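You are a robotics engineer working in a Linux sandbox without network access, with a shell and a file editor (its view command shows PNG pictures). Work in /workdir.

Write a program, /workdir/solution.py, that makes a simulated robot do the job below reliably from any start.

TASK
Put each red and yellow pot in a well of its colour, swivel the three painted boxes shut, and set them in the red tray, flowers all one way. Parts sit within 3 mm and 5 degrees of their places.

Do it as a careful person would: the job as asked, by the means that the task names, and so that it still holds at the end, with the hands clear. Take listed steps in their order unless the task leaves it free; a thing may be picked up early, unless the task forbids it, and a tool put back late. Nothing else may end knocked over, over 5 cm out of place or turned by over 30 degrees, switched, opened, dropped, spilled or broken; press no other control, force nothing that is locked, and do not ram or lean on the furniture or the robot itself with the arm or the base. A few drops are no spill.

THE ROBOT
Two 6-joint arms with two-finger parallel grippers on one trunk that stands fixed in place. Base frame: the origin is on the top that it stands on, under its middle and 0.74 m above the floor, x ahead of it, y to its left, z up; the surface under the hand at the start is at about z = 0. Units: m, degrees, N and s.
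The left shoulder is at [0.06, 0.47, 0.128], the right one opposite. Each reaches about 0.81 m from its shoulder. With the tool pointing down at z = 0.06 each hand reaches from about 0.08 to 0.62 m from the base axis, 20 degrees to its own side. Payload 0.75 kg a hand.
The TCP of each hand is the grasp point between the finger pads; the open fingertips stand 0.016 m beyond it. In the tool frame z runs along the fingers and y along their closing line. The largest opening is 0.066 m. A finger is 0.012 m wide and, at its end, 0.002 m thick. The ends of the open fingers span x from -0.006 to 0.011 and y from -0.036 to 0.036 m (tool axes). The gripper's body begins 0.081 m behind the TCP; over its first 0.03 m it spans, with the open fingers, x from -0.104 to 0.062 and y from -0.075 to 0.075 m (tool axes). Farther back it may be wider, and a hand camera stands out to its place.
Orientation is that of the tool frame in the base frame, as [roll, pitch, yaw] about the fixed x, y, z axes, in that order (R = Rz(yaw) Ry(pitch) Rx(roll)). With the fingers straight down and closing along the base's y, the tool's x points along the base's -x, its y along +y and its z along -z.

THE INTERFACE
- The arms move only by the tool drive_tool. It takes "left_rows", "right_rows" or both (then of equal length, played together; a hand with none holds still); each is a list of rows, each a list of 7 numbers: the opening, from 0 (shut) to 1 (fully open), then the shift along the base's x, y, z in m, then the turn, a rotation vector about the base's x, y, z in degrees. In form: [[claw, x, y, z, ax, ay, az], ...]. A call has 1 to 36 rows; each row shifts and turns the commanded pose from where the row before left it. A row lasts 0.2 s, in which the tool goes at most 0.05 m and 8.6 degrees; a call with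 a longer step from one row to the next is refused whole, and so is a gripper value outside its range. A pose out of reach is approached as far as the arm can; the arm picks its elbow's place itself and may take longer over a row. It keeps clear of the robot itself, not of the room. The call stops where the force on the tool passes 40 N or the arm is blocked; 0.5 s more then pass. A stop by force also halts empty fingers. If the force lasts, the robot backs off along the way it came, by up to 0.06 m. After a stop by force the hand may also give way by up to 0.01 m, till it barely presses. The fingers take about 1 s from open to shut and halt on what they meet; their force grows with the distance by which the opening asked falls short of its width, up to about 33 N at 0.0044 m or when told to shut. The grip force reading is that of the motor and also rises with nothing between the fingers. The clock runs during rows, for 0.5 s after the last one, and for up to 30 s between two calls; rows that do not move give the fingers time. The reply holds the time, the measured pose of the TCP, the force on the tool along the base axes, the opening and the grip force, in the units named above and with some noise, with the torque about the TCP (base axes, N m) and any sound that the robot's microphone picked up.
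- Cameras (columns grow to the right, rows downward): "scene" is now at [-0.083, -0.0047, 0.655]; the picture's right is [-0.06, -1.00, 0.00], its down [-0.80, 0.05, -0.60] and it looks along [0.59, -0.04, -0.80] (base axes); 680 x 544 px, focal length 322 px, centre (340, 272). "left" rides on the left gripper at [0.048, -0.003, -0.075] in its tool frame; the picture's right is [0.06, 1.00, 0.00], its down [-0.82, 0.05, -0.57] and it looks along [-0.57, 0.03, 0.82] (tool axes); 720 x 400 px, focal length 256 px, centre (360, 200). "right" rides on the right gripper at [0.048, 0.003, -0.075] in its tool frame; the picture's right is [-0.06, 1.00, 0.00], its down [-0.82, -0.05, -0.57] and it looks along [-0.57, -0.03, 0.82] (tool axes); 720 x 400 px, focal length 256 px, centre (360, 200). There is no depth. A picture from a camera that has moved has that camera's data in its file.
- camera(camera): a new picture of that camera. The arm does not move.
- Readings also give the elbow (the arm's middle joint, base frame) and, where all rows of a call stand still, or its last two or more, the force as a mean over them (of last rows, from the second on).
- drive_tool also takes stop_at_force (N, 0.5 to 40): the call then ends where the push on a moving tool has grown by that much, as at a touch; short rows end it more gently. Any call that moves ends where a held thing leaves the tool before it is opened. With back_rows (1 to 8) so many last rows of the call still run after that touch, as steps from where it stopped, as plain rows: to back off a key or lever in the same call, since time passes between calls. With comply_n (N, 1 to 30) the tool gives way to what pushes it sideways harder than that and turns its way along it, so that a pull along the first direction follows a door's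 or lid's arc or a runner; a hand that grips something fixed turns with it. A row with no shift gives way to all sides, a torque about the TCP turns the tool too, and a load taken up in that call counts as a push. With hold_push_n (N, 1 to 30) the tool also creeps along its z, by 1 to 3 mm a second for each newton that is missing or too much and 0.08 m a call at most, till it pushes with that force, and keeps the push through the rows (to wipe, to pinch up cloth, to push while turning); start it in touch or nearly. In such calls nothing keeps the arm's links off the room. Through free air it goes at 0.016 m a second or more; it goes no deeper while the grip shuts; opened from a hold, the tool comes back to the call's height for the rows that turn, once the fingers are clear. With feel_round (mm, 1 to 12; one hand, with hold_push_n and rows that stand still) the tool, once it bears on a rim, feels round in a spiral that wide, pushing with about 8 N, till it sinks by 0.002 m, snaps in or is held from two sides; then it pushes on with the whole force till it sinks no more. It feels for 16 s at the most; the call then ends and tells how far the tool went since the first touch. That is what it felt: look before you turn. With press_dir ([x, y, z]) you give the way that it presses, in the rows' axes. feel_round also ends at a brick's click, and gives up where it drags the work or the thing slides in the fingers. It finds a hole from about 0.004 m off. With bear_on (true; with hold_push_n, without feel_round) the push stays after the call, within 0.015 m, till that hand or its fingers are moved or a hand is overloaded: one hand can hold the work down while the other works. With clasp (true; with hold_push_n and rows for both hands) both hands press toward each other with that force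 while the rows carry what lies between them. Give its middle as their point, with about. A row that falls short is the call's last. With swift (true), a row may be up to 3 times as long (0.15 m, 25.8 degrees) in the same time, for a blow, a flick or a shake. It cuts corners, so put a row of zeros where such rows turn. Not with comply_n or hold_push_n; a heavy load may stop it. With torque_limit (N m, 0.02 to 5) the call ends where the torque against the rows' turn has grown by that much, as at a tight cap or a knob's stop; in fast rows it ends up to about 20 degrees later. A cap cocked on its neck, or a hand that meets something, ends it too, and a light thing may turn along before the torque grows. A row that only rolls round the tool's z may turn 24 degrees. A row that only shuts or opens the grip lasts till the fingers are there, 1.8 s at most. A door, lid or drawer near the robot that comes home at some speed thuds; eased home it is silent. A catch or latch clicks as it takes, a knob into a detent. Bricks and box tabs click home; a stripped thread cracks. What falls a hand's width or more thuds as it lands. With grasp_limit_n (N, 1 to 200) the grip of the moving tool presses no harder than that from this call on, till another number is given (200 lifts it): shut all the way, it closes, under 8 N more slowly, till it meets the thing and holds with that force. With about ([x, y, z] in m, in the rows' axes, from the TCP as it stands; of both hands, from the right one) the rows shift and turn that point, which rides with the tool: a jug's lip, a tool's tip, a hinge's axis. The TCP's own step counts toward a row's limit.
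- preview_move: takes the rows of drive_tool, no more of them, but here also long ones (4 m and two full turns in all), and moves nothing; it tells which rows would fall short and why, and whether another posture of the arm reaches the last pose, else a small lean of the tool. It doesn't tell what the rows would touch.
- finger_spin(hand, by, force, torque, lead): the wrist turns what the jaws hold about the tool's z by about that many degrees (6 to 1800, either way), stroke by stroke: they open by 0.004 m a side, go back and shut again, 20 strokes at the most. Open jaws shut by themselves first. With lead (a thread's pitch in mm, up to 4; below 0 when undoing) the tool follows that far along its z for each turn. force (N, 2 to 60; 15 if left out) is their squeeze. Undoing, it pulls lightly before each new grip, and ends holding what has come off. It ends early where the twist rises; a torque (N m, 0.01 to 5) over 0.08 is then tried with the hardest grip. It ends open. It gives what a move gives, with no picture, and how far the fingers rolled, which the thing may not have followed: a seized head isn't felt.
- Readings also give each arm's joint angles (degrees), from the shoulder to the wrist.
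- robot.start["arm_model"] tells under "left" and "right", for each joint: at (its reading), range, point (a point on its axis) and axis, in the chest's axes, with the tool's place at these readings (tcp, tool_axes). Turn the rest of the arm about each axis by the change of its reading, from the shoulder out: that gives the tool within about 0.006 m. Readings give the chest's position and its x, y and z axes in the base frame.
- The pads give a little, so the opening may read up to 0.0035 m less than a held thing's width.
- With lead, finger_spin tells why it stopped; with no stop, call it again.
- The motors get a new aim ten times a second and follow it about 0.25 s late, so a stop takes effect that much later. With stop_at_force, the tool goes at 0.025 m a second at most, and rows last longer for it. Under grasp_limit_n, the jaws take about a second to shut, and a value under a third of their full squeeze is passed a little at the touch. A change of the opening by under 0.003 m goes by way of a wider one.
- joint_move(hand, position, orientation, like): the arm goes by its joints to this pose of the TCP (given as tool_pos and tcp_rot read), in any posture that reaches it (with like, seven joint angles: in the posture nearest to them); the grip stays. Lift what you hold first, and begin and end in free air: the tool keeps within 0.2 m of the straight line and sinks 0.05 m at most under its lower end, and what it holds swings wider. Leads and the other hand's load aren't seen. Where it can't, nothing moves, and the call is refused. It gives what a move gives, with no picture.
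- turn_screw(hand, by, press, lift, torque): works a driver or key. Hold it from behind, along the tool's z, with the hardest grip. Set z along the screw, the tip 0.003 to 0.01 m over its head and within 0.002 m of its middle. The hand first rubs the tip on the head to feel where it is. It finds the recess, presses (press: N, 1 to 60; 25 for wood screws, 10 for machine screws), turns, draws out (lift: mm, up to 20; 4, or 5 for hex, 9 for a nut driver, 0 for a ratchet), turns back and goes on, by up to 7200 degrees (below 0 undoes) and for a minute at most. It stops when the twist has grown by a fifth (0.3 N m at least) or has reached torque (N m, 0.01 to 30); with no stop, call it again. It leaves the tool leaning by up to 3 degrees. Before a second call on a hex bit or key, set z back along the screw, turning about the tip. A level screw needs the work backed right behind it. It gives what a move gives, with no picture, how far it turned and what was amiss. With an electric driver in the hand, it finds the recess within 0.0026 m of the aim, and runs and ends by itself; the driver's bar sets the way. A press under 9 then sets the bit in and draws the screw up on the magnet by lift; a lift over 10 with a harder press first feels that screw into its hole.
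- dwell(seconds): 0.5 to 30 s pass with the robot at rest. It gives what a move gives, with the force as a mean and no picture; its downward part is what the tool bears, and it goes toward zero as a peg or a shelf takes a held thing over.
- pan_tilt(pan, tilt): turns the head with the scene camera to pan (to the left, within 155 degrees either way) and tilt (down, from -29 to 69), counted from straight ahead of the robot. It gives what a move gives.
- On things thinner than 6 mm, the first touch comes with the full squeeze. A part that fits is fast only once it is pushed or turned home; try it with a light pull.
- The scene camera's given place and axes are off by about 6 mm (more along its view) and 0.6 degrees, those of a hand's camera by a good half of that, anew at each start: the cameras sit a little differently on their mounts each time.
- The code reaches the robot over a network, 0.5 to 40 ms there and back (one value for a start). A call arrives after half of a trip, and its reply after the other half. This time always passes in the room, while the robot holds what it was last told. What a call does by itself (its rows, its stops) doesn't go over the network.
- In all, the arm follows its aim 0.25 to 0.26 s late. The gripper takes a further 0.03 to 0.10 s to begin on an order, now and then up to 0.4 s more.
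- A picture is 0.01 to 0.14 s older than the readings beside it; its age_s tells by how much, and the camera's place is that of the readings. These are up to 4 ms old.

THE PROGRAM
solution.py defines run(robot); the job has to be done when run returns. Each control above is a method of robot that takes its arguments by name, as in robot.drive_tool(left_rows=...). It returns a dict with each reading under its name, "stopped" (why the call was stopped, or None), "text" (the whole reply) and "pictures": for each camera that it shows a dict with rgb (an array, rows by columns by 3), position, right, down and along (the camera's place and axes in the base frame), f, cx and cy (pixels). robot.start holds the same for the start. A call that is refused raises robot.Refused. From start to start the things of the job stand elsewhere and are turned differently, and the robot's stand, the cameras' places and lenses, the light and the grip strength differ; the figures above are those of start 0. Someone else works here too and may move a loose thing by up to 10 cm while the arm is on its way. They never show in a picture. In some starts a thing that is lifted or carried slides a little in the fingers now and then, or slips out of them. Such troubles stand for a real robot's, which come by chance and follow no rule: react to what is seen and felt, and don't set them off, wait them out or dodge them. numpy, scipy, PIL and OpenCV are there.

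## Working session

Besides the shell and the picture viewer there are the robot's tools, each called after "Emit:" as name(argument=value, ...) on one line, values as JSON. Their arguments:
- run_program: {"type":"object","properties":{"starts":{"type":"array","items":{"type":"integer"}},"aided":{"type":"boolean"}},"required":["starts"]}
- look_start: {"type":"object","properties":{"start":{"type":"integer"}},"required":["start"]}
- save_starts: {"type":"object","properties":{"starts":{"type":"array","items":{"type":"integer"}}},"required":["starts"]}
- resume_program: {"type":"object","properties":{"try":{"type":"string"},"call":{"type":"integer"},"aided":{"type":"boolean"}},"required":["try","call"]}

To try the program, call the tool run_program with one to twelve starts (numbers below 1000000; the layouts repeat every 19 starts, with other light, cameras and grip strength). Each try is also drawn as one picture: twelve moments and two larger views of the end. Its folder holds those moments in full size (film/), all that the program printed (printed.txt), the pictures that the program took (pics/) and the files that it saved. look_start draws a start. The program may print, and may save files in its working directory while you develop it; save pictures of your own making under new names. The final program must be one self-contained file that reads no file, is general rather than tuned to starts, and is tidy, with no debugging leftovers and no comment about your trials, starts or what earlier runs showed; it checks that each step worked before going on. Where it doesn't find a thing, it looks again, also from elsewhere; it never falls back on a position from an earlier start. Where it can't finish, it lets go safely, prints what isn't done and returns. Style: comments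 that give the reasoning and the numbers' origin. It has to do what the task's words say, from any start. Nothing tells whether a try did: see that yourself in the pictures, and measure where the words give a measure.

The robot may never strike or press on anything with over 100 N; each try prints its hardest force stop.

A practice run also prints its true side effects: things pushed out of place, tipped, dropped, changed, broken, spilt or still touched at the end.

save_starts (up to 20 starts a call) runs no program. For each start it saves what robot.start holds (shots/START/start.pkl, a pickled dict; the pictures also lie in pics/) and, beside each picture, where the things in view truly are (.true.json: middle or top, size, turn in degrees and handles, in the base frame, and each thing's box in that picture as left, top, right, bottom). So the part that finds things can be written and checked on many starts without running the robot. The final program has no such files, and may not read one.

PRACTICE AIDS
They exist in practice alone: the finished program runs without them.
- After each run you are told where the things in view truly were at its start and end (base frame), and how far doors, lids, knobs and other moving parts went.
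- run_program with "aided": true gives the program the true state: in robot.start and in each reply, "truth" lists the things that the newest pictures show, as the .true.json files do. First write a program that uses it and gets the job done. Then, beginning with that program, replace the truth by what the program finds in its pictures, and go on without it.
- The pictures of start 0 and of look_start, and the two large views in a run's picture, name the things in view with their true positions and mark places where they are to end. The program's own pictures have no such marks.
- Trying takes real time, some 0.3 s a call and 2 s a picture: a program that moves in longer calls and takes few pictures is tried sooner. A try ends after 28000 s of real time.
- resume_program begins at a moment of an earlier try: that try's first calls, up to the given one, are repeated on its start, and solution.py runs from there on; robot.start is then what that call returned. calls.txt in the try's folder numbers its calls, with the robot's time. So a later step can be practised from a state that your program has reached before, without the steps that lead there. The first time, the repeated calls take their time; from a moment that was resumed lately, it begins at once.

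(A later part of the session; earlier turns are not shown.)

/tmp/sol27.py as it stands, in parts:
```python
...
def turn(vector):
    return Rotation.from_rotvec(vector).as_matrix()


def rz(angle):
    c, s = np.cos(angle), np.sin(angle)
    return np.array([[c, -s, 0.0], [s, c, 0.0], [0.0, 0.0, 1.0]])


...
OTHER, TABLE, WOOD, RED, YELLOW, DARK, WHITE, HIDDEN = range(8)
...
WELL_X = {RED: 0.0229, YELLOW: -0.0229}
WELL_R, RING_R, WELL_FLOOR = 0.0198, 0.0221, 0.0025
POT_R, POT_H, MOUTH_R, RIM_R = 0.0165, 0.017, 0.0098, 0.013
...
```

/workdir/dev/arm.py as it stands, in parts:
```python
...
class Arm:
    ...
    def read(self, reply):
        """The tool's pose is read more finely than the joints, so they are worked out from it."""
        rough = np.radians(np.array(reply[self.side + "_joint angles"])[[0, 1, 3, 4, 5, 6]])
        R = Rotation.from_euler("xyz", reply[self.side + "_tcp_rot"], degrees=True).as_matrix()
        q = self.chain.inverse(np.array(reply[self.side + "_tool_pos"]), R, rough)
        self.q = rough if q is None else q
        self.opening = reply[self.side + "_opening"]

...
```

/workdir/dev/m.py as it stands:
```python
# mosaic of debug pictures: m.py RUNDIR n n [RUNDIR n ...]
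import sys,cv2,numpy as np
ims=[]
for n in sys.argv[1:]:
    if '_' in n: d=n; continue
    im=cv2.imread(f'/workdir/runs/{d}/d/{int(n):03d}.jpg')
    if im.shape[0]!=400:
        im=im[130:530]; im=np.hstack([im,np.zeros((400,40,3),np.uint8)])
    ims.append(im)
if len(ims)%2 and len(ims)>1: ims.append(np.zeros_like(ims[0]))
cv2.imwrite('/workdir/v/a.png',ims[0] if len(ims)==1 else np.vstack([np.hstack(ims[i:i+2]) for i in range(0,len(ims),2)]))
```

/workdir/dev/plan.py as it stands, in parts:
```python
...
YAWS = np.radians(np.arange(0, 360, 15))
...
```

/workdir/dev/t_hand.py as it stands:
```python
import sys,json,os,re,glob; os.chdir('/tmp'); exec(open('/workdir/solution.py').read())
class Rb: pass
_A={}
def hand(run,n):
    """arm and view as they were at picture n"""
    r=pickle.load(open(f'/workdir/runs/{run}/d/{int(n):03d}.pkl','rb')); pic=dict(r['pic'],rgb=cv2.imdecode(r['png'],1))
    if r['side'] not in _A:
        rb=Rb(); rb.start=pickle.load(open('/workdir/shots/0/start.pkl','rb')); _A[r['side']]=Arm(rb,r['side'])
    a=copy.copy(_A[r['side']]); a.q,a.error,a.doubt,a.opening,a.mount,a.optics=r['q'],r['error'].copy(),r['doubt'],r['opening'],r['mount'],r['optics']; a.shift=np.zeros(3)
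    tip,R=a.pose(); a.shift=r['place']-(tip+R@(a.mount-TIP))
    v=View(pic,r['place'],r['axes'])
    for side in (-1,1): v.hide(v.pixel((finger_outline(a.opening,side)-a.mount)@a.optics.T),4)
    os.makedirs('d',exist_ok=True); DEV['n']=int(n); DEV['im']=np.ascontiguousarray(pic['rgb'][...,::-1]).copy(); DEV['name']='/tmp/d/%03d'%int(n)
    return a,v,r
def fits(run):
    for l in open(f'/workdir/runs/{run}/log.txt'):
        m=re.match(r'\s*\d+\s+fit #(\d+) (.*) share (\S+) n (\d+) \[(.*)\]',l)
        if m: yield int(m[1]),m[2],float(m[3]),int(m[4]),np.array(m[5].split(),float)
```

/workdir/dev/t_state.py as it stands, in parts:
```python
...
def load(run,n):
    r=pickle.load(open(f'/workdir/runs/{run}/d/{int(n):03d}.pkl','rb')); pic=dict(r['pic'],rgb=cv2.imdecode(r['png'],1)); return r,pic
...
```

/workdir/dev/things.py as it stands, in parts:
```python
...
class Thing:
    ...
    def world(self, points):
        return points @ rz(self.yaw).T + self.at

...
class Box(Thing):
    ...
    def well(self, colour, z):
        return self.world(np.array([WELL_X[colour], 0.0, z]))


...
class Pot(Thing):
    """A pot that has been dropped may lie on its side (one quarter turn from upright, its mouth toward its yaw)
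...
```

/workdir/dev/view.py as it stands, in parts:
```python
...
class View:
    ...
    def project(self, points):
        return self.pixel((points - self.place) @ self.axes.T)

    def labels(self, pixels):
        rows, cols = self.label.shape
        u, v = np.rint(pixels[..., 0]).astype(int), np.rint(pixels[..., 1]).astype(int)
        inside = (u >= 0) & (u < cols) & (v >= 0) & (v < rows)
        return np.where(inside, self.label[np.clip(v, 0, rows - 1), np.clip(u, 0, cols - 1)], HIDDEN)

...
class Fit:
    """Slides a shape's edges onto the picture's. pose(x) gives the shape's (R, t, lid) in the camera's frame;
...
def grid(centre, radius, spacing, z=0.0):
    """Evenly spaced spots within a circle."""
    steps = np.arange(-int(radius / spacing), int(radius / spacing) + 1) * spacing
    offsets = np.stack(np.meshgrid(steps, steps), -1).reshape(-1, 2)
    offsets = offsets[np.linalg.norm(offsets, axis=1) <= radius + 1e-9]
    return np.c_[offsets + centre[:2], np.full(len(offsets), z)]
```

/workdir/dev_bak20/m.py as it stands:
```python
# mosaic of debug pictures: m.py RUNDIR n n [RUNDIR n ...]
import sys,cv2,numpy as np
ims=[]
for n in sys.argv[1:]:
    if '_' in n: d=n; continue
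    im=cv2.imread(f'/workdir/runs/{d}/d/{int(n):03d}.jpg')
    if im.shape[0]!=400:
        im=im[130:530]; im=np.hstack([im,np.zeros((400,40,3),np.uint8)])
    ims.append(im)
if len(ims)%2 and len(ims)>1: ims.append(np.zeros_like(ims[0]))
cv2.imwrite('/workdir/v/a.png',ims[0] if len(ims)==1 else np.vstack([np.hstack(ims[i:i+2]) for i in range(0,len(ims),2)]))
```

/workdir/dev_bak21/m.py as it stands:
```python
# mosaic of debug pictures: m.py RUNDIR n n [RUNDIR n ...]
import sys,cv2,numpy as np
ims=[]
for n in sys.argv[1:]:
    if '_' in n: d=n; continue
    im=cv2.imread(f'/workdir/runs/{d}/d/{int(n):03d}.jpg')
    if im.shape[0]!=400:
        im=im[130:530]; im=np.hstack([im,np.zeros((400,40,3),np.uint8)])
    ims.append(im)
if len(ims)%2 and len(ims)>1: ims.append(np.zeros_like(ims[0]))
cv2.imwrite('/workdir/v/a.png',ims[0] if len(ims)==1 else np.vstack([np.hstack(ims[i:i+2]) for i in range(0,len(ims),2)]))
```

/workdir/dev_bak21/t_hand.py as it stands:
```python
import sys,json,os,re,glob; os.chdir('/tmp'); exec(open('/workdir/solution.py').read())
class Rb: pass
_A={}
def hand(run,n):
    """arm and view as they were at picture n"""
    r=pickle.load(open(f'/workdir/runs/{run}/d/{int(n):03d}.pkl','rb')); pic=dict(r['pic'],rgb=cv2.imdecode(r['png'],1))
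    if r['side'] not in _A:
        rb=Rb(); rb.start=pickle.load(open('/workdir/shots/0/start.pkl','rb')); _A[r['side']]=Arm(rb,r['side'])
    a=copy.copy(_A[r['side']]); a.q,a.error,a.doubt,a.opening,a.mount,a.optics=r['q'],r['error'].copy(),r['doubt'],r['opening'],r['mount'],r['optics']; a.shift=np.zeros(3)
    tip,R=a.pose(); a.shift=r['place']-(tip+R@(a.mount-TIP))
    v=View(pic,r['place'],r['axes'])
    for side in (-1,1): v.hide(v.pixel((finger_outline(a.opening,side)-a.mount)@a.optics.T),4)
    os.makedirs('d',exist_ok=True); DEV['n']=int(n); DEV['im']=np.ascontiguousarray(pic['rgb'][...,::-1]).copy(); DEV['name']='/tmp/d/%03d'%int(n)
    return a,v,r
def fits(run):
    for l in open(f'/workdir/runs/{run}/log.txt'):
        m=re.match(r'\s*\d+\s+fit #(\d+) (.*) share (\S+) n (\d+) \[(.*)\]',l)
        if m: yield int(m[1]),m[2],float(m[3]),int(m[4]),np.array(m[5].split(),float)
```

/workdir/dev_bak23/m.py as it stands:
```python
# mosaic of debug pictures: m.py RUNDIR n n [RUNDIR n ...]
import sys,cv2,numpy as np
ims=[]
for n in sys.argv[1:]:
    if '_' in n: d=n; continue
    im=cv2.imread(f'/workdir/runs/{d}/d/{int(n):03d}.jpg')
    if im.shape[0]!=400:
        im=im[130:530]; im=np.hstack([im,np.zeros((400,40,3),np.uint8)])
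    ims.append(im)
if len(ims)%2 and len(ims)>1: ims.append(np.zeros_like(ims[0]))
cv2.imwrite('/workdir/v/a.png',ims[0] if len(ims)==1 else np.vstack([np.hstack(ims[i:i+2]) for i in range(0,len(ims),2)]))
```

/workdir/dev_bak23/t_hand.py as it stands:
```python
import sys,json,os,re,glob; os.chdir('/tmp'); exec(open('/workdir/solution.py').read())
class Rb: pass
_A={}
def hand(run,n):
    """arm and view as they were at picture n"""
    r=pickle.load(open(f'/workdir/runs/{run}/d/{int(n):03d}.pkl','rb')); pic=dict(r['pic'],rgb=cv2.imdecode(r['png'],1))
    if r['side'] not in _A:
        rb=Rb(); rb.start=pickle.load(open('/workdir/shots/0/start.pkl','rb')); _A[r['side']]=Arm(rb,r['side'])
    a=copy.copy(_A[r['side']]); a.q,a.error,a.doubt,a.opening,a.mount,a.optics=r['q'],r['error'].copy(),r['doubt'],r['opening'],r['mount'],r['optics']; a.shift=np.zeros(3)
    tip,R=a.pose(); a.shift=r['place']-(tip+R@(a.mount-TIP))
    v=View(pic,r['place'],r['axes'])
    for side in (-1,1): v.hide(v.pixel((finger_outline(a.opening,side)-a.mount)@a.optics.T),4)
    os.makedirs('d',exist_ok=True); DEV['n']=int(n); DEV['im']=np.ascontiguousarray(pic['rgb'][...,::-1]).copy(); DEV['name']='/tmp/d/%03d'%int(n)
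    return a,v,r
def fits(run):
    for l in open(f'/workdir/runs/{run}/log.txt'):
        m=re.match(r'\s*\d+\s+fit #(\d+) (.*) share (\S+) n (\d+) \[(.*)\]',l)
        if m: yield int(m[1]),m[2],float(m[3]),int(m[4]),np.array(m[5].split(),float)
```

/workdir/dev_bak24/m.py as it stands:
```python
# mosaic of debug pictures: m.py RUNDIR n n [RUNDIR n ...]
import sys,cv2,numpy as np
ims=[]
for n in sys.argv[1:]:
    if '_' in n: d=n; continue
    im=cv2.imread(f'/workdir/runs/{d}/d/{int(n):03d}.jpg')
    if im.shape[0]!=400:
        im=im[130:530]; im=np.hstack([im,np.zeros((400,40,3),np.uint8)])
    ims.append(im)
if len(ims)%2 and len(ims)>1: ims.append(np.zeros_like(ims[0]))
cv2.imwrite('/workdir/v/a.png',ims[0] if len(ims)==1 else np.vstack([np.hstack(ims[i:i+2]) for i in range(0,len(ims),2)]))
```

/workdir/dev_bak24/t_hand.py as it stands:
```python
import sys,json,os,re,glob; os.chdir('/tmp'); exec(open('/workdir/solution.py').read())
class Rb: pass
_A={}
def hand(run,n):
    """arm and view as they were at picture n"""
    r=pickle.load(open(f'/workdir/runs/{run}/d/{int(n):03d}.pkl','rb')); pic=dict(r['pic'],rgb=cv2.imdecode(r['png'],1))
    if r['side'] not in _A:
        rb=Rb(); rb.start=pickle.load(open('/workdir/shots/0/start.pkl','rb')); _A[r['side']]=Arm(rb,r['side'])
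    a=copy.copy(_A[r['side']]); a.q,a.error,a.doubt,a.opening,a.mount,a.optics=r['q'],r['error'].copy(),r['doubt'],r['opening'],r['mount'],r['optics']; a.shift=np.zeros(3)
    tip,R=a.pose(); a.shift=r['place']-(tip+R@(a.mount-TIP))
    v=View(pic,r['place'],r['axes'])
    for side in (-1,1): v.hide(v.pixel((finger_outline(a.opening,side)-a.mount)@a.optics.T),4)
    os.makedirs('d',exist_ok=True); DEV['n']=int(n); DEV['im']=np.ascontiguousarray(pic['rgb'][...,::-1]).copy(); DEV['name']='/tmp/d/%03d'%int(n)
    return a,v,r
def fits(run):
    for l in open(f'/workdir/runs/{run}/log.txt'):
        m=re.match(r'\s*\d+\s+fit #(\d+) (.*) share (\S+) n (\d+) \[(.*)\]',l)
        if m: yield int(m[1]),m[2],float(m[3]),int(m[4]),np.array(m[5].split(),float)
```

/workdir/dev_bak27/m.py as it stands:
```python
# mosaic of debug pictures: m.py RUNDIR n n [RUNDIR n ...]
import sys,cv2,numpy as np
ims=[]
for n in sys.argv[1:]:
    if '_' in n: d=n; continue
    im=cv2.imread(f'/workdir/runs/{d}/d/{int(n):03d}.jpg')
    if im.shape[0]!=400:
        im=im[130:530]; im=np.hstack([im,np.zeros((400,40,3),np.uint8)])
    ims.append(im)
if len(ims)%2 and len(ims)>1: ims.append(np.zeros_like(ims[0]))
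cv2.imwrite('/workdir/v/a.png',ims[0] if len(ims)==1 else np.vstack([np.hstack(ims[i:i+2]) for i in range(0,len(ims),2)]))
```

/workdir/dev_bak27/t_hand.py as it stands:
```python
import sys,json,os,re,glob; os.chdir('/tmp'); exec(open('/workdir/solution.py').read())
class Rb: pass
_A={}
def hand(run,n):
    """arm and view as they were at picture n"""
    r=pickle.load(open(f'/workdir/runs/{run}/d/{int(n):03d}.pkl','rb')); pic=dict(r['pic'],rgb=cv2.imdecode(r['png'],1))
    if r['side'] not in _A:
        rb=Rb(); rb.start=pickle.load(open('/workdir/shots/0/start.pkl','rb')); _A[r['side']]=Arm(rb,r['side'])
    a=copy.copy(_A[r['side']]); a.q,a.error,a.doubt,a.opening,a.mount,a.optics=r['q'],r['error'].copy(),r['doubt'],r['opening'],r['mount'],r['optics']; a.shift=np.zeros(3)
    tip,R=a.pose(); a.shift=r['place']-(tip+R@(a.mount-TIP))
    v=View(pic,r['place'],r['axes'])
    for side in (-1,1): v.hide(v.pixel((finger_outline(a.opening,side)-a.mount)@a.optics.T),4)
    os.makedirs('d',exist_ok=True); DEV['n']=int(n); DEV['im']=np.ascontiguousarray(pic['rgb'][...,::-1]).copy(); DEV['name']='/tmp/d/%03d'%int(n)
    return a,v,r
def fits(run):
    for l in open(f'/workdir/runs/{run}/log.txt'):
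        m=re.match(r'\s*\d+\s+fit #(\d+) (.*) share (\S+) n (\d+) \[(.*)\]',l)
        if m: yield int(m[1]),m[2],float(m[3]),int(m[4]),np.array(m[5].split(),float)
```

```bash
cd /workdir/runs; r=031_start2021; grep -E "STEP|OFFSET|pressed|aslant|TROUBLE|in well|STOP|SURVEY" $r/log.txt | cut -c1-170 | grep -v calibrate | head -70
```

```text
    9 SURVEY #1 cpu 2 b(222,326,-120,l132|0.95 0.75) b(423,-197,-59,l132|0.91 0.67) b(460,309,108,l132|0.90 0.65) r(156,-301|1.00 0.96) r(133,-202|1.00 0.97) r(313,-149|1
   22 SURVEY #4 cpu 6 b(222,325,-120,l133|0.96 0.72) b(423,-198,-60,l133|0.90 0.66) b(460,309,108,l131|0.91 0.64) r(156,-301|1.00 0.97) r(133,-202|1.00 1.00) r(313,-149|1
   37 SURVEY #7 cpu 9 b(222,326,-120,l133|0.96 0.72) b(423,-198,-59,l133|0.89 0.67) b(460,309,108,l132|0.90 0.65) r(156,-301|1.00 0.94) r(133,-202|1.00 0.97) r(313,-149|1
   37 STEP fill right red pot (156,-301)->(435,-218) merit 2.44 grip x0 z8 yaw 60 lean 0 open 48
   62 OFFSET [-3.7  5.1  0.7]
   66 TROUBLE the red pot is not seen to stand in its well 
   71 SURVEY #14 cpu 13 b(222,326,-120,l133|0.96 0.70) b(423,-198,-60,l133|0.90 0.67) b(460,309,108,l132|0.90 0.62) r(133,-202|1.00 0.97) r(313,-149|1.00 0.97) y(84,-78|1
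   71 STEP look_into [ 422.5 -197.5] right 
   77 aslant 3 share 0.48 tilt 27 mouth [-3.4 -2.1 35.1] foot [-10.2   1.8  20. ]
   81 SURVEY #16 cpu 16 b(222,326,-120,l133|0.96 0.72) b(423,-197,-60,l133|0.91 0.65) b(460,309,108,l132|0.88 0.64) r(133,-202|1.00 0.99) r(314,-149|1.00 0.96) y(84,-78|1
   81 STEP hunt [0.2 0.4 0. ] left 
   92 SURVEY #18 cpu 18 b(222,326,-120,l133|0.96 0.72) b(423,-197,-60,l133|0.90 0.66) b(460,309,108,l132|0.88 0.63) r(133,-202|1.00 0.99) r(313,-149|1.00 0.97) y(84,-78|1
   92 STEP hunt [0.3 0.4 0. ] left 
  101 SURVEY #20 cpu 21 b(222,326,-120,l133|0.96 0.73) b(423,-197,-60,l133|0.91 0.65) b(460,309,108,l132|0.90 0.63) r(133,-202|1.00 0.97) r(313,-149|1.00 0.97) y(84,-78|1
  101 STEP hunt [ 0.4 -0.1  0. ] left 
  115 SURVEY #22 cpu 24 b(222,326,-120,l133|0.96 0.72) b(422,-198,-60,l133|0.91 0.65) b(460,309,108,l132|0.89 0.64) r(133,-202|1.00 0.97) r(313,-149|1.00 0.97) y(84,-78|1
  115 STEP hunt [ 0.4 -0.1  0. ] right 
  129 SURVEY #24 cpu 27 b(222,326,-120,l133|0.96 0.72) b(423,-197,-60,l133|0.92 0.65) b(460,309,108,l132|0.88 0.63) r(133,-202|1.00 0.97) r(313,-149|1.00 0.96) y(84,-78|1
  129 STEP hunt [0.5 0.2 0. ] left 
  138 SURVEY #26 cpu 29 b(222,325,-120,l133|0.96 0.73) b(423,-197,-60,l133|0.90 0.67) b(460,309,108,l132|0.90 0.63) r(133,-202|1.00 0.97) r(313,-149|1.00 0.93) y(84,-78|1
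  138 STEP hunt [0.5 0.2 0. ] left 
  147 SURVEY #28 cpu 32 b(222,326,-120,l133|0.96 0.70) b(423,-198,-60,l134|0.91 0.66) b(460,309,108,l132|0.90 0.65) r(133,-202|1.00 0.99) r(313,-149|1.00 0.96) y(84,-78|1
  147 STEP hunt [0.5 0.2 0. ] left 
  156 SURVEY #30 cpu 34 b(222,326,-120,l133|0.96 0.71) b(423,-197,-60,l133|0.91 0.66) b(460,309,108,l132|0.88 0.64) r(133,-202|1.00 0.97) r(314,-149|1.00 0.96) y(84,-78|1
  156 STEP hunt [0.5 0.2 0. ] left 
  169 SURVEY #32 cpu 37 b(222,326,-120,l133|0.96 0.71) b(423,-197,-60,l133|0.91 0.65) b(460,309,108,l132|0.88 0.64) r(133,-202|1.00 0.97) r(314,-149|1.00 0.96) y(84,-78|1
  169 STEP fill right yellow pot (564,-242)->(411,-178) merit 2.27 grip x0 z8 yaw 0 lean 0 open 48
  196 OFFSET [5.6 2.4 1.6]
  200 TROUBLE the yellow pot is not seen to stand in its well 
  204 SURVEY #39 cpu 41 b(222,326,-120,l133|0.96 0.71) b(423,-197,-60,l133|0.94 0.66) b(460,309,108,l132|0.89 0.64) r(133,-202|1.00 0.97) r(313,-149|1.00 0.97) y(84,-78|1
  204 STEP look_into [ 423. -197.] right 
  209 aslant 3 share 0.60 tilt 28 mouth [-4.5 -2.6 37.9] foot [-11.6   0.8  22.9]
  209 in well [0.  0.4 0.9] 7.388663003619108
  209 aslant 4 share 0.94 tilt 18 mouth [-0.7 -1.  23.3] foot [-5.4  1.6  7.2]
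  218 pressed [ 0.1 -1.9  0.4] [-0.9 -0.5  0. ]
  223 aslant 3 share 0.48 tilt 28 mouth [-4.4  3.2 24.6] foot [ 1.9 -1.8  9.6]
  223 in well [-0.2  3.1 -2.8] 20.4091300973682
  223 aslant 4 share 0.88 tilt 34 mouth [-1.4  2.3 17.5] foot [8.1 3.3 3.5]
  234 pressed [2.4 2.  3.9] [0.4 0.9 0. ]
  238 aslant 3 share 0.50 tilt 31 mouth [-3.1 -1.7 36.4] foot [-11.5   0.1  21.8]
  238 in well [-2.1 -0.  -0.6] 1.080798345871577
  242 SURVEY #45 cpu 45 b(222,326,-120,l133|0.96 0.71) b(424,-197,-59,l133Y|0.92 0.65) b(460,309,108,l132|0.89 0.64) r(133,-202|1.00 0.97) r(314,-149|1.00 0.96) y(84,-78|
  242 STEP hunt [0.2 0.4 0. ] left 
  253 SURVEY #47 cpu 48 b(222,325,-120,l133|0.96 0.73) b(424,-197,-59,l133Y|0.92 0.65) b(460,309,108,l132|0.88 0.63) r(133,-202|1.00 0.99) r(313,-149|1.00 0.96) y(84,-78|
  253 STEP hunt [0.3 0.4 0. ] left 
  264 SURVEY #49 cpu 52 b(222,326,-120,l133|0.96 0.73) b(424,-197,-59,l133Y|0.92 0.66) b(460,309,108,l132|0.89 0.64) r(133,-202|1.00 1.00) r(313,-149|1.00 0.96) y(84,-78|
  264 STEP hunt [ 0.4 -0.1  0. ] left 
  279 SURVEY #51 cpu 56 b(222,326,-120,l133|0.96 0.73) b(425,-197,-59,l132Y|0.92 0.66) b(460,309,108,l132|0.88 0.63) r(133,-202|1.00 0.97) r(313,-149|1.00 0.97) y(84,-78|
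  279 STEP hunt [ 0.4 -0.1  0. ] left 
  293 SURVEY #53 cpu 60 b(222,326,-120,l133|0.96 0.72) b(424,-197,-59,l133Y|0.92 0.64) b(460,309,108,l132|0.90 0.65) r(133,-202|1.00 0.97) r(313,-149|1.00 0.97) y(84,-78|
  293 STEP hunt [0.5 0.2 0. ] left 
  302 SURVEY #55 cpu 64 b(222,326,-120,l133|0.96 0.71) b(424,-197,-59,l133Y|0.92 0.65) b(460,309,108,l132|0.89 0.63) r(133,-202|1.00 0.97) r(313,-149|1.00 0.96) y(84,-78|
  302 STEP hunt [0.5 0.2 0. ] left 
  312 SURVEY #57 cpu 67 b(222,325,-120,l133|0.96 0.71) b(425,-196,-59,l132Y|0.92 0.66) b(460,309,108,l132|0.88 0.65) r(133,-202|1.00 0.97) r(313,-149|1.00 0.94) y(84,-78|
  312 STEP hunt [0.5 0.2 0. ] left 
  322 SURVEY #59 cpu 71 b(222,326,-120,l133|0.96 0.72) b(424,-197,-60,l133Y|0.92 0.67) b(460,309,108,l132|0.90 0.64) r(133,-202|1.00 0.99) r(313,-149|1.00 0.94) y(84,-78|
  322 STEP hunt [0.5 0.2 0. ] left 
  336 SURVEY #61 cpu 74 b(222,326,-120,l133|0.96 0.71) b(425,-197,-59,l133Y|0.92 0.65) b(460,309,108,l132|0.89 0.64) r(133,-202|1.00 0.97) r(313,-149|1.00 0.97) y(84,-78|
  336 STEP fill right red pot (133,-202)->(436,-216) merit 1.93 grip x0 z8 yaw 75 lean 0 open 48
  370 OFFSET [ 0.2 -6.6  0.5]
  374 TROUBLE the red pot is not seen to stand in its well 
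  378 SURVEY #68 cpu 79 b(222,326,-120,l133|0.96 0.71) b(424,-197,-59,l132Y|0.95 0.63) b(460,309,108,l132|0.89 0.64) r(313,-149|1.00 0.97) y(84,-78|1.00 0.99) y(501,-2|0.
  378 STEP look_into [ 424.4 -196.6] right 
  384 in well [ 0.5  2.7 12.6] 19.557126581130245
  384 aslant 3 share 0.85 tilt 26 mouth [-0.6  2.6 32.8] foot [-1.5 -4.8 17.5]
  384 in well [-2.2  0.  -0.6] 0.7229118236643844
  395 pressed [1.5 6.6 7. ] [ 0.8 -0.6  0. ]
  400 in well [ 0.6  2.3 -1.1] 2.151236227030568
  400 in well [-2.1  0.1 -1.1] 0.5311384846421471
  404 SURVEY #72 cpu 84 b(222,326,-120,l133|0.96 0.71) b(424,-196,-59,l132RY|0.92 0.70) b(460,309,108,l132|0.89 0.64) r(313,-149|1.00 0.96) y(84,-78|1.00 0.99) y(501,-2|0
```

```bash
cd /workdir/runs; r=031_start2021; grep -E "STEP|OFFSET|pressed|aslant|TROUBLE|in well|STOP|SURVEY" $r/log.txt | cut -c1-170 | grep -v calibrate | sed -n 71,125p | grep -v SURVEY; cd ../dev; python3 m.py 031_start2021 13 15 40 66 67 69 70 71
```

```text
  404 STEP hunt [0.2 0.4 0. ] left 
  416 STEP hunt [0.3 0.4 0. ] left 
  428 STEP hunt [ 0.4 -0.1  0. ] left 
  445 STEP hunt [ 0.4 -0.1  0. ] left 
  460 STEP hunt [0.5 0.2 0. ] left 
  471 STEP hunt [0.5 0.2 0. ] left 
  482 STEP hunt [0.5 0.2 0. ] left 
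  493 STEP hunt [0.5 0.2 0. ] left 
  508 STEP fill left yellow pot (84,-78)->(467,287) merit 1.74 grip x0 z8 yaw 285 lean 0 open 48
  542 OFFSET [4.  1.2 0.2]
  546 in well [ 2.5  0.7 -1.1] 0.39681252412736
  550 STEP fill left yellow pot (501,-2)->(233,345) merit 1.48 grip x0 z8 yaw 315 lean 24 open 48
  585 OFFSET [-2.  -4.7 -1.8]
  589 in well [-1.1 -0.2 -1.9] 1.8795415732542087
  593 STEP fill left red pot (314,-149)->(453,329) merit 1.23 grip x0 z8 yaw 330 lean 34 open 48
  638 OFFSET [-2.6  5.2 -1. ]
  643 in well [ 1.7  1.6 -1.2] 2.52568902025132
  647 STEP carry_aside left box (217,321)->(116,240) merit 1.69 grip x14 z18 yaw 180 lean 0 open 63
  676 STEP carry_aside right box (424,-195)->(260,-272) merit 1.44 grip x-14 z18 yaw 180 lean 10 open 63
  699 STOP right t: 699.2 | left_tool_pos: [0.2534, 0.4674, 0.2675] | left_tcp_rot: [-178.8, 0.3, -177.6] | left_wrist_force: [0.7, -0.7, -0.6] | left_moment: [-0.04, 0.0
  699 TROUBLE the right arm was stopped: stopped in row 6 (right hand): the force on the tool passed its limit at 44 N (the readings are from after the stop); the command
  705 STEP carry_aside right box (428,-195)->(324,-288) merit 1.02 grip x-28 z18 yaw 0 lean 0 open 63
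  733 STOP right t: 732.9 | left_tool_pos: [0.2534, 0.4675, 0.2671] | left_tcp_rot: [-178.8, 0.3, -177.6] | left_wrist_force: [0.2, -0.2, 0.0] | left_moment: [-0.01, -0.0
  733 TROUBLE the right arm was stopped: stopped in row 6 (right hand): the force on the tool passed its limit at 40 N (the readings are from after the stop); the command
  738 STEP carry_aside right box (429,-193)->(260,-256) merit 1.04 grip x-14 z18 yaw 180 lean 10 open 63
  763 STOP right t: 762.8 | left_tool_pos: [0.2534, 0.4675, 0.2671] | left_tcp_rot: [-178.8, 0.3, -177.6] | left_wrist_force: [-0.6, 0.1, 0.0] | left_moment: [0.0, -0.01,
  763 TROUBLE the right arm was stopped: stopped in row 6 (right hand): the force on the tool passed its limit at 42 N (the readings are from after the stop); the command
  769 STEP carry_aside right box (432,-193)->(324,-272) merit 1.05 grip x14 z18 yaw 0 lean 10 open 63
  797 TROUBLE the right hand did not get round the box 
  818 STEP carry_aside right box (425,-217)->(276,-272) merit 1.32 grip x14 z18 yaw 180 lean 0 open 63
  844 TROUBLE the right hand did not get round the box 
  849 STEP carry_aside right box (418,-233)->(276,-240) merit 1.53 grip x14 z18 yaw 0 lean 0 open 63
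  871 STOP right t: 871.1 | left_tool_pos: [0.2534, 0.4675, 0.2672] | left_tcp_rot: [-178.8, 0.3, -177.6] | left_wrist_force: [-0.1, 0.1, -0.5] | left_moment: [-0.01, -0.
  871 TROUBLE the right arm was stopped: stopped in row 6 (right hand): the force on the tool passed its limit at 42 N (the readings are from after the stop); the command
  876 STEP carry_aside right box (420,-229)->(276,-256) merit 1.37 grip x-28 z18 yaw 0 lean 0 open 63
  902 TROUBLE the right hand did not get round the box 
```

View /workdir/v/a.png

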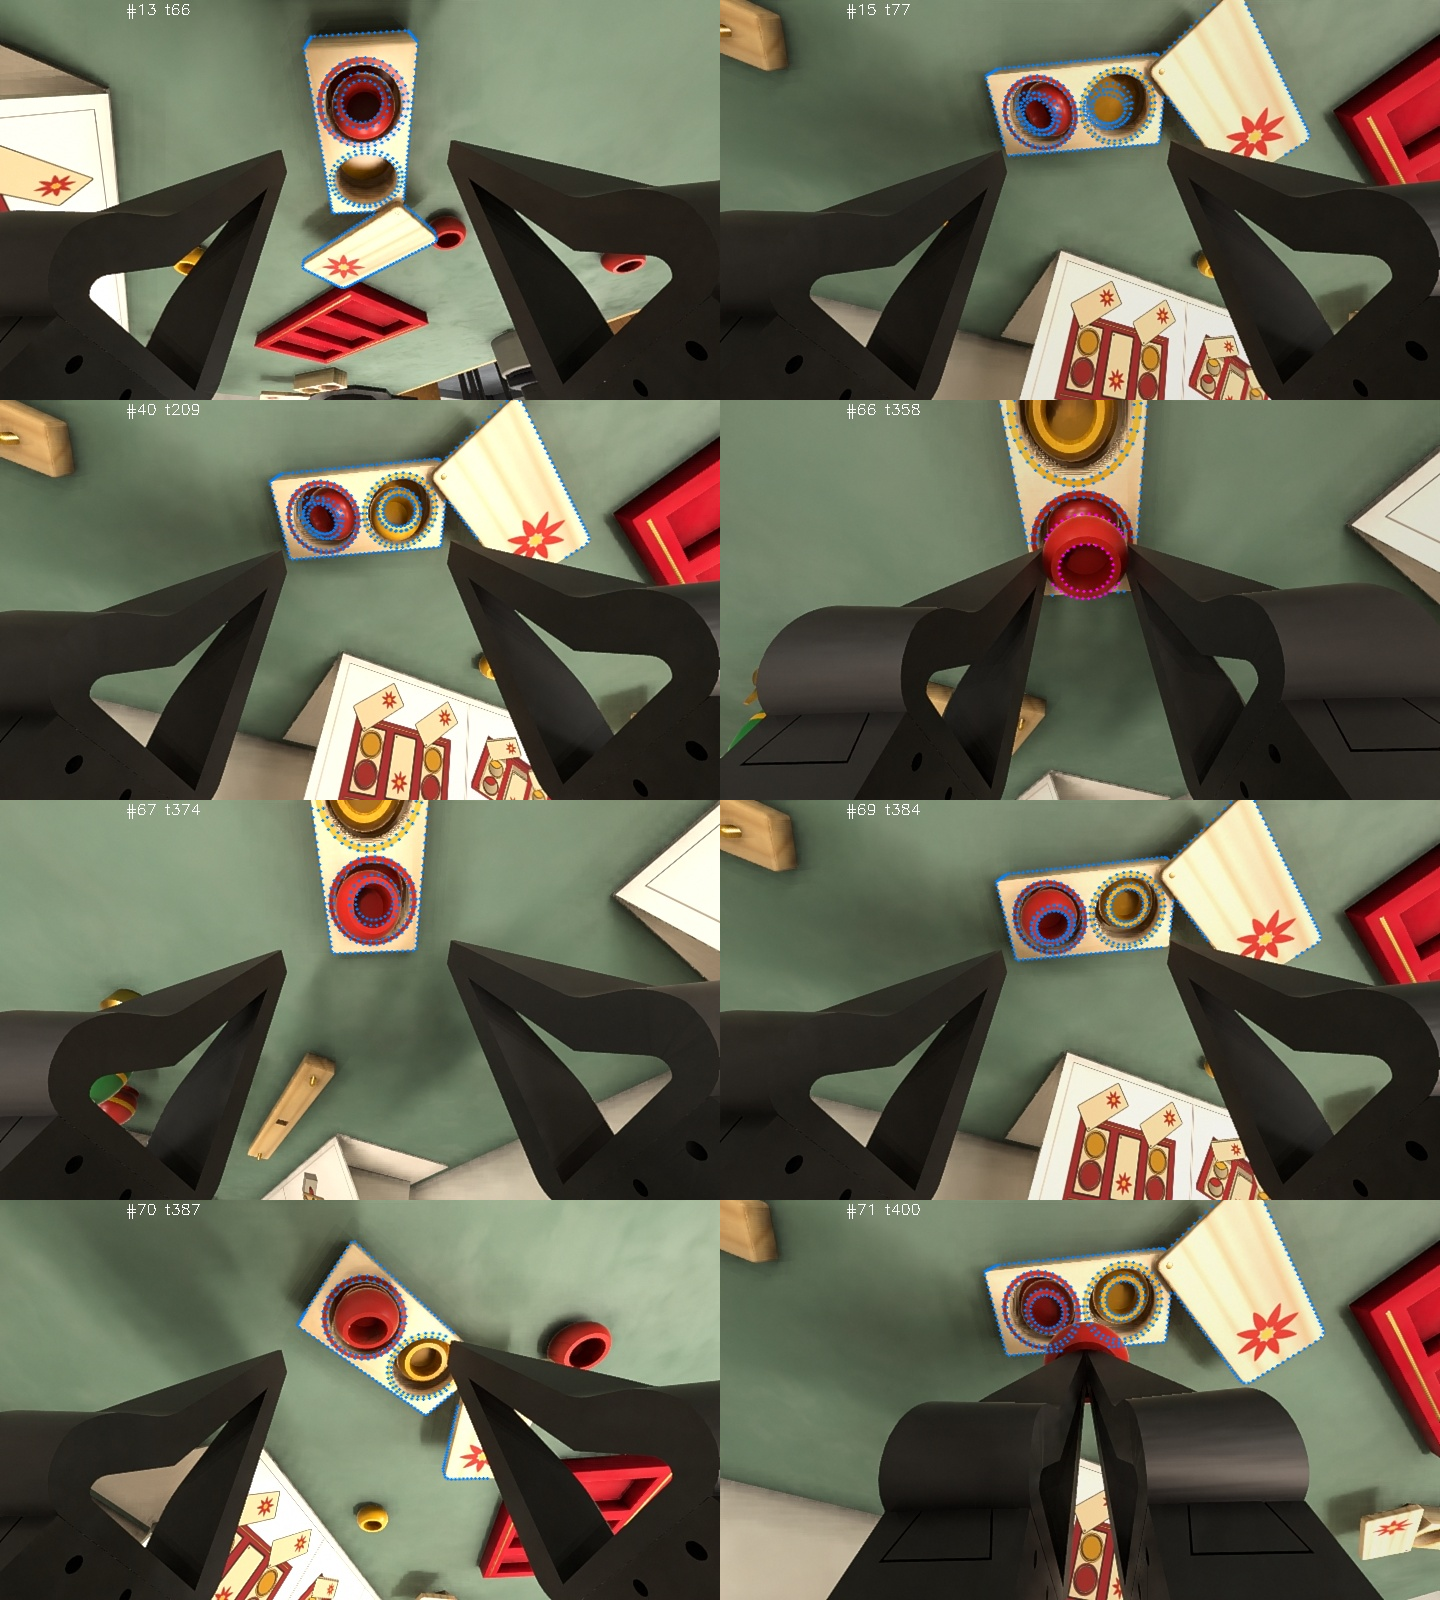

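```bash
cd /workdir/dev; python3 t_well.py /tmp/w3.pkl '031*'; cat > t_well4.py <<'E'
# one fit, tied to the well, for level and leaning pots
exec(open('/workdir/dev/t_hand.py').read())
def pot_in(view, box, colour):
    mouth, pot = box.well(colour, WELL_FLOOR + POT_H), Pot(box.at, colour, in_well=True)
    def pose(x):
        R = turn([x[3], x[4], 0.0])
        return view.axes @ R, view.axes @ (mouth + x[:3] - R[:, 2] * POT_H - view.place), 0.0
    ways=[rz(yaw)[:2,0] for yaw in YAWS[::3]]
    guesses = [np.r_[0.002*w,-0.001,0,0] for w in ways[::2]] + [np.r_[0, 0, 0.002, tilt * w] for tilt in (0.35, 0.65) for w in ways]
    spread = np.diag([0.002, 0.002, 0.002, 0.1, 0.1]) ** 2
    fits=[Fit(view, pot.edges, pose, guess, spread, (8, 5, 3, 2)) for guess in guesses]
    out=[]
    for F in (fits[:4],fits[4:]):
        f=max(F,key=lambda fit: fit.merit - fit.surprise)
        out.append((f.share,np.degrees(np.linalg.norm(f.x[3:])),np.linalg.norm(f.x[:2])*1000,f.x[2]*1000,f.merit-f.surprise,f.found,np.degrees(np.arctan2(f.x[4],f.x[3])-box.yaw)%360))
    return out
C=sum([pickle.load(open(f,'rb')) for f in sys.argv[2:]],[]); out=[]; done=set()
for c in C:
    if (c['run'],c['n']) in done: continue
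    done.add((c['run'],c['n']))
    a,v,r=hand(c['run'],c['n']); v.place,v.axes=c['place'],c['axes']
    b=Box(c['at'],c['yaw'],c['lid'])
    for colour in (RED,YELLOW):
        P=b.world(grid(np.array([WELL_X[colour],0]),0.014,0.002,0.02)); vis=(v.labels(v.project(P))!=HIDDEN).mean()
        if vis<0.9: continue
        L,T=pot_in(v,b,colour)
        out.append(dict(c,L=L,T=T,own=colour==c['colour'] or c['step']!='fill',col=colour,vis=vis))
pickle.dump(out,open(sys.argv[1],'wb'))
E
python3 t_well4.py /tmp/y1.pkl /tmp/w1.pkl /tmp/w3.pkl & python3 t_well4.py /tmp/y2.pkl /tmp/w2.pkl; wait
cat > /tmp/an.py <<'E'
import pickle,numpy as np
np.set_printoptions(precision=2,suppress=True,linewidth=200)
C=pickle.load(open('/tmp/y1.pkl','rb'))+pickle.load(open('/tmp/y2.pkl','rb'))
lev=lambda c:c['L'][0]>=0.7 and c['L'][1]<4
S=[c for c in C if lev(c)]; L=np.array([c['L'] for c in S]); T=np.array([c['T'] for c in S]); print(len(S),len(C))
for q in (0,1,5,50,95,99,100): print('  ',q,np.percentile(L,q,axis=0)[:6],np.percentile(T,q,axis=0)[:6], np.percentile(T[:,4]-L[:,4],q).round(2))
E=[c for c in C if not lev(c) and not c['own']]; print('empty',len(E),np.percentile([max(c['T'][0],c['L'][0]) for c in E],[0,50,90,95,99,100]))
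for c in C:
    if (not lev(c) and (c['own'] or max(c['T'][0],c['L'][0])>0.42)) or (lev(c) and c['T'][4]>c['L'][4]+1): print(c['run'],c['n'],c['step'][:4],c['col'],int(c['own']),np.array(c['L'])[:5],np.array(c['T'])[[0,1,2,3,4,6]])
E
python3 /tmp/an.py
```

```text
76
959 1112
   0 [ 0.73  0.02  0.13 -2.3  27.99 35.  ] [ 0.6   0.69  0.08 -1.48 15.21 29.  ] -23.29
   1 [ 0.79  0.08  0.19 -1.65 32.51 38.  ] [ 0.79  1.17  0.17 -1.2  22.21 38.  ] -14.26
   5 [ 0.85  0.18  0.34 -1.47 37.21 41.  ] [ 0.85  1.73  0.38 -0.83 28.07 41.  ] -12.2
   50 [ 1.    0.74  1.44 -1.07 47.47 48.  ] [ 1.   22.42  1.43  0.12 41.54 48.  ] -5.39
   95 [ 1.    1.71  2.58 -0.61 47.92 48.  ] [ 1.   44.75  2.71  1.28 46.62 48.  ] -0.74
   99 [ 1.    2.25  2.77 -0.33 47.96 48.  ] [ 1.   48.2   3.03  1.72 47.08 48.  ] 0.38
   100 [ 1.    3.28  3.04 -0.   47.99 48.  ] [ 1.   50.47  3.29  2.16 47.35 48.  ] 2.87
empty 95 [0.   0.3  0.4  0.44 0.64 0.81]
021_start1009 50 shut 4 1 [ 0.67  2.68  0.12 -0.78 22.85] [ 0.69 41.19  0.96  0.29 24.04 38.65]
021_start1011 64 look 4 1 [ 0.25  3.67  2.2  -0.74 -8.12] [  0.29  16.96   2.01   2.04  -4.41 173.65]
023_start1020 70 shut 4 1 [ 0.96  0.59  0.26 -0.7  44.18] [  1.    36.29   1.14   0.45  47.05 183.49]
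023_start1021 34 fill 3 0 [ 1.    0.83  0.13 -0.84 43.1 ] [  1.    20.76   0.42   0.38  44.28 202.23]
024_start1027 22 fill 4 0 [ 0.38  6.94  2.03 -1.72  1.03] [  0.46  22.06   0.91   1.62   8.08 285.51]
024_start1029 62 shut 3 1 [ 0.9   1.29  3.04 -1.42 39.33] [  0.94  31.71   1.98   1.31  41.46 114.32]
024_start1032 35 look 3 1 [ 0.33  2.11  2.48 -0.37 -0.33] [  0.27  35.63   1.42   2.88  -5.36 174.39]
024_start1032 35 look 4 1 [ 0.35  4.76  0.58 -0.8   0.05] [  0.31  38.99   1.01   1.92  -1.85 267.02]
024_start1034 48 fill 4 0 [ 0.42  4.89  4.19 -2.88  2.68] [  0.46  26.6    2.7    0.     4.76 257.42]
024_start1040 27 fill 4 0 [ 0.29  5.57  4.05 -1.81 -5.24] [  0.44  28.48   0.89   1.12   3.45 264.63]
031_start2014 13 fill 3 1 [ 0.83  9.53  1.59 -0.58 33.14] [ 0.85 32.69  0.69  2.24 36.48 54.2 ]
031_start2014 15 look 3 1 [ 0.69 16.15  0.83 -1.07 17.06] [ 0.75 23.5   0.24  2.03 29.52 54.36]
031_start2014 15 look 4 1 [ 0.23  1.49  2.12 -1.45 -8.91] [  0.29  33.05   1.25   2.11  -4.64 282.36]
031_start2014 17 look 4 1 [ 0.29  3.86  1.12 -1.05 -5.75] [  0.33  15.     1.26   3.01  -2.22 246.28]
031_start2014 45 fill 4 1 [ 0.85 25.47  1.56  0.58 16.97] [ 0.92 27.09  0.51  1.91 40.15 47.47]
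031_start2014 47 look 4 1 [ 0.98  8.37  0.73  1.4  42.52] [ 1.   22.49  0.46  1.45 47.69 40.1 ]
031_start2016 20 fill 4 1 [ 0.98 14.08  0.49 -0.77 39.82] [  0.98  17.62   0.42   1.56  45.8  141.26]
031_start2016 22 look 4 1 [ 1.   14.87  1.01 -0.43 40.93] [  1.    18.38   0.69   1.87  47.51 138.84]
031_start2016 38 fill 4 1 [0.4  3.65 2.88 0.93 2.96] [ 0.9  35.62  1.63  2.28 39.35 51.49]
031_start2016 40 look 3 1 [  0.19   2.22   4.18  -1.72 -12.19] [  0.15  35.85   1.65   2.08 -14.4   42.3 ]
031_start2016 40 look 4 1 [ 0.88 27.55  0.91 -1.97 15.19] [ 0.94 35.19  0.93  1.92 42.45 53.54]
031_start2016 42 look 3 1 [  0.17   1.84   3.92  -0.91 -14.57] [  0.19  18.57   4.49   1.5  -15.67 180.96]
031_start2016 42 look 4 1 [ 0.44  0.68  2.35 -0.45  5.5 ] [ 0.9  41.26  1.29  1.4  37.84 34.46]
031_start2016 44 look 3 1 [  0.19   3.09   4.29  -1.96 -13.39] [  0.21  17.07   4.25   2.47 -13.88 176.99]
031_start2016 44 look 4 1 [0.46 3.83 2.97 0.52 7.73] [ 0.85 40.71  1.2   1.67 35.21 34.83]
031_start2016 46 look 3 1 [  0.15   1.33   4.22  -0.58 -15.95] [  0.21  41.58   2.17   1.69 -10.92  41.97]
031_start2016 46 look 4 1 [ 0.44  1.    2.32 -0.39  5.73] [ 0.85 40.96  1.15  1.62 35.27 35.09]
031_start2017 13 fill 3 1 [0.44 1.56 2.58 1.02 5.17] [ 0.77 30.45  0.82  2.59 29.6  86.13]
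031_start2017 15 look 3 1 [ 0.73 26.48  1.11 -0.42  6.16] [ 0.73 34.07  0.48  1.91 28.13 81.7 ]
031_start2017 15 look 4 1 [ 0.4   4.55  1.99 -1.49  3.8 ] [  0.35  22.53   0.74   2.33   0.81 180.36]
031_start2017 17 look 4 1 [ 0.31  8.29  2.34 -1.71 -3.78] [  0.31  29.61   1.33   2.68  -3.89 169.53]
031_start2017 38 fill 4 1 [ 0.58  1.84  2.85 -0.33 17.19] [  0.75  31.33   0.45   1.94  28.36 346.63]
031_start2017 40 look 3 1 [ 0.23  2.39  3.98 -0.04 -9.96] [  0.17  19.6    1.13   2.17 -12.38 246.56]
031_start2017 40 look 4 1 [ 0.54  2.58  2.79  0.15 14.26] [  0.81  30.16   0.3    2.8   32.67 343.68]
031_start2017 42 look 3 1 [  0.21   2.42   3.66  -0.7  -10.72] [ 0.29 38.02  3.63  3.77 -7.23 28.81]
031_start2017 42 look 4 1 [ 0.77 24.14  1.   -0.99 13.46] [  0.79  27.34   0.34   1.95  31.23 345.42]
031_start2017 44 look 3 1 [  0.23   4.1    4.41  -0.37 -10.79] [  0.21  36.11   3.47   3.74 -12.99  29.49]
031_start2017 53 fill 3 1 [ 0.5   5.69  1.8  -0.4  10.34] [  0.83  23.5    0.57   2.24  35.54 268.17]
031_start2017 55 look 3 1 [ 0.77  8.3   1.11 -0.36 28.39] [  0.85  23.79   0.54   1.68  36.95 270.09]
031_start2017 64 fill 3 1 [ 0.38  4.37  2.79 -0.08  2.05] [ 0.69 40.27  1.1   1.77 24.52 64.39]
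031_start2017 66 look 3 1 [0.44 4.38 3.66 0.8  5.41] [ 0.67 36.41  0.7   2.34 23.66 66.25]
031_start2017 69 look 3 1 [ 0.38  2.88  2.19 -0.81  2.4 ] [ 0.65 35.8   0.75  2.42 21.69 63.3 ]
031_start2021 13 fill 3 1 [ 0.67  9.05  2.15 -0.12 20.09] [  0.69  13.89   0.95   2.75  23.48 297.62]
031_start2021 15 look 3 1 [ 0.42  4.12  2.34 -0.73  5.38] [ 0.6  37.79  0.86  2.8  18.74 98.15]
031_start2021 15 look 4 1 [ 0.31  3.22  3.46  0.73 -3.26] [ 0.33 19.61  3.52  2.28 -3.12 12.72]
031_start2021 38 fill 3 0 [ 0.4   6.96  0.23 -2.13  1.77] [ 0.62 37.04  1.12  2.68 20.23 97.76]
031_start2021 38 fill 4 1 [ 0.73 20.9   1.27 -0.86 13.31] [  0.92  33.95   0.51   1.85  40.2  338.85]
031_start2021 40 look 3 1 [ 0.44  5.45  2.22 -2.05  5.56] [ 0.58 38.12  0.84  2.78 17.47 99.2 ]
031_start2021 40 look 4 1 [ 0.96  8.96  0.77 -0.33 42.02] [ 0.96 18.72  0.15  2.36 44.39 90.62]
031_start2021 42 look 3 1 [ 0.48  4.23  2.54 -0.74  9.79] [ 0.56 38.06  0.97  2.64 15.75 97.35]
031_start2021 42 look 4 1 [ 0.94 23.68  2.75 -1.47 26.18] [  0.94  30.4    1.94   2.21  41.1  101.34]
031_start2021 44 look 3 1 [ 0.38  9.68  3.6  -1.07 -0.5 ] [  0.54  40.98   1.67   2.4   12.92 110.25]
031_start2021 67 fill 3 1 [0.54 7.4  2.71 4.58 4.6 ] [ 0.5  31.22  2.09  3.15  9.44 10.4 ]
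031_start2021 69 look 3 1 [0.42 3.26 4.   0.66 2.97] [  0.56  17.12   4.4    3.99   9.65 207.5 ]
025_start1038 43 look 4 1 [ 0.27  2.33  2.17 -0.99 -4.81] [  0.35  33.71   1.56   3.01   0.09 300.52]
027_start2007 54 shut 3 1 [ 0.62  0.85  2.46 -0.82 20.4 ] [  0.75   7.13   1.7    2.17  24.18 166.76]
028_start2014 48 fill 3 1 [ 0.31  2.83  0.35 -1.26 -2.45] [ 0.75 29.73  0.64  2.65 26.63 87.67]
028_start2014 50 look 3 1 [ 0.46  4.56  1.5  -1.02  8.29] [ 0.71 33.16  0.52  2.72 25.74 92.25]
028_start2014 86 look 3 1 [ 0.73 19.99  1.82 -0.71 16.21] [ 0.79 24.75  0.92  2.08 32.11 83.58]
028_start2014 109 look 3 1 [ 0.75 20.64  1.94 -0.5  16.83] [ 0.79 27.62  0.87  2.68 29.84 86.22]
028_start2015 44 fill 4 0 [ 0.48 10.4   4.56 -3.4   4.13] [  0.33  43.31   1.33   1.53  -1.62 293.07]
029_start2014 11 look 3 1 [ 0.48 12.28  1.67 -0.87  5.68] [ 0.67 31.23  0.44  2.38 21.25 88.32]
029_start2014 13 look 3 1 [ 0.6  18.99  2.31 -0.37  8.3 ] [ 0.67 26.59  1.33  2.18 22.18 96.54]
030_start2016 48 fill 3 1 [ 0.27  2.68  3.29 -1.73 -5.27] [  0.69  39.88   1.     2.22  24.68 184.43]
030_start2016 50 look 3 1 [ 0.62  4.87  0.54 -0.59 19.7 ] [  0.67  26.83   0.53   0.79  22.1  183.03]
030_start2017 24 fill 4 1 [ 0.85 13.1   0.59  1.69 29.84] [ 0.9  21.2   0.52  1.64 40.35 93.41]
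030_start2017 45 fill 4 0 [ 0.77 18.43  1.81  1.24 19.87] [  0.81  21.64   0.41   2.44  34.03 129.16]
030_start2021 13 fill 3 1 [ 0.92  0.41  0.61 -0.9  41.44] [ 0.96 38.84  1.21  0.03 42.99 96.92]
```

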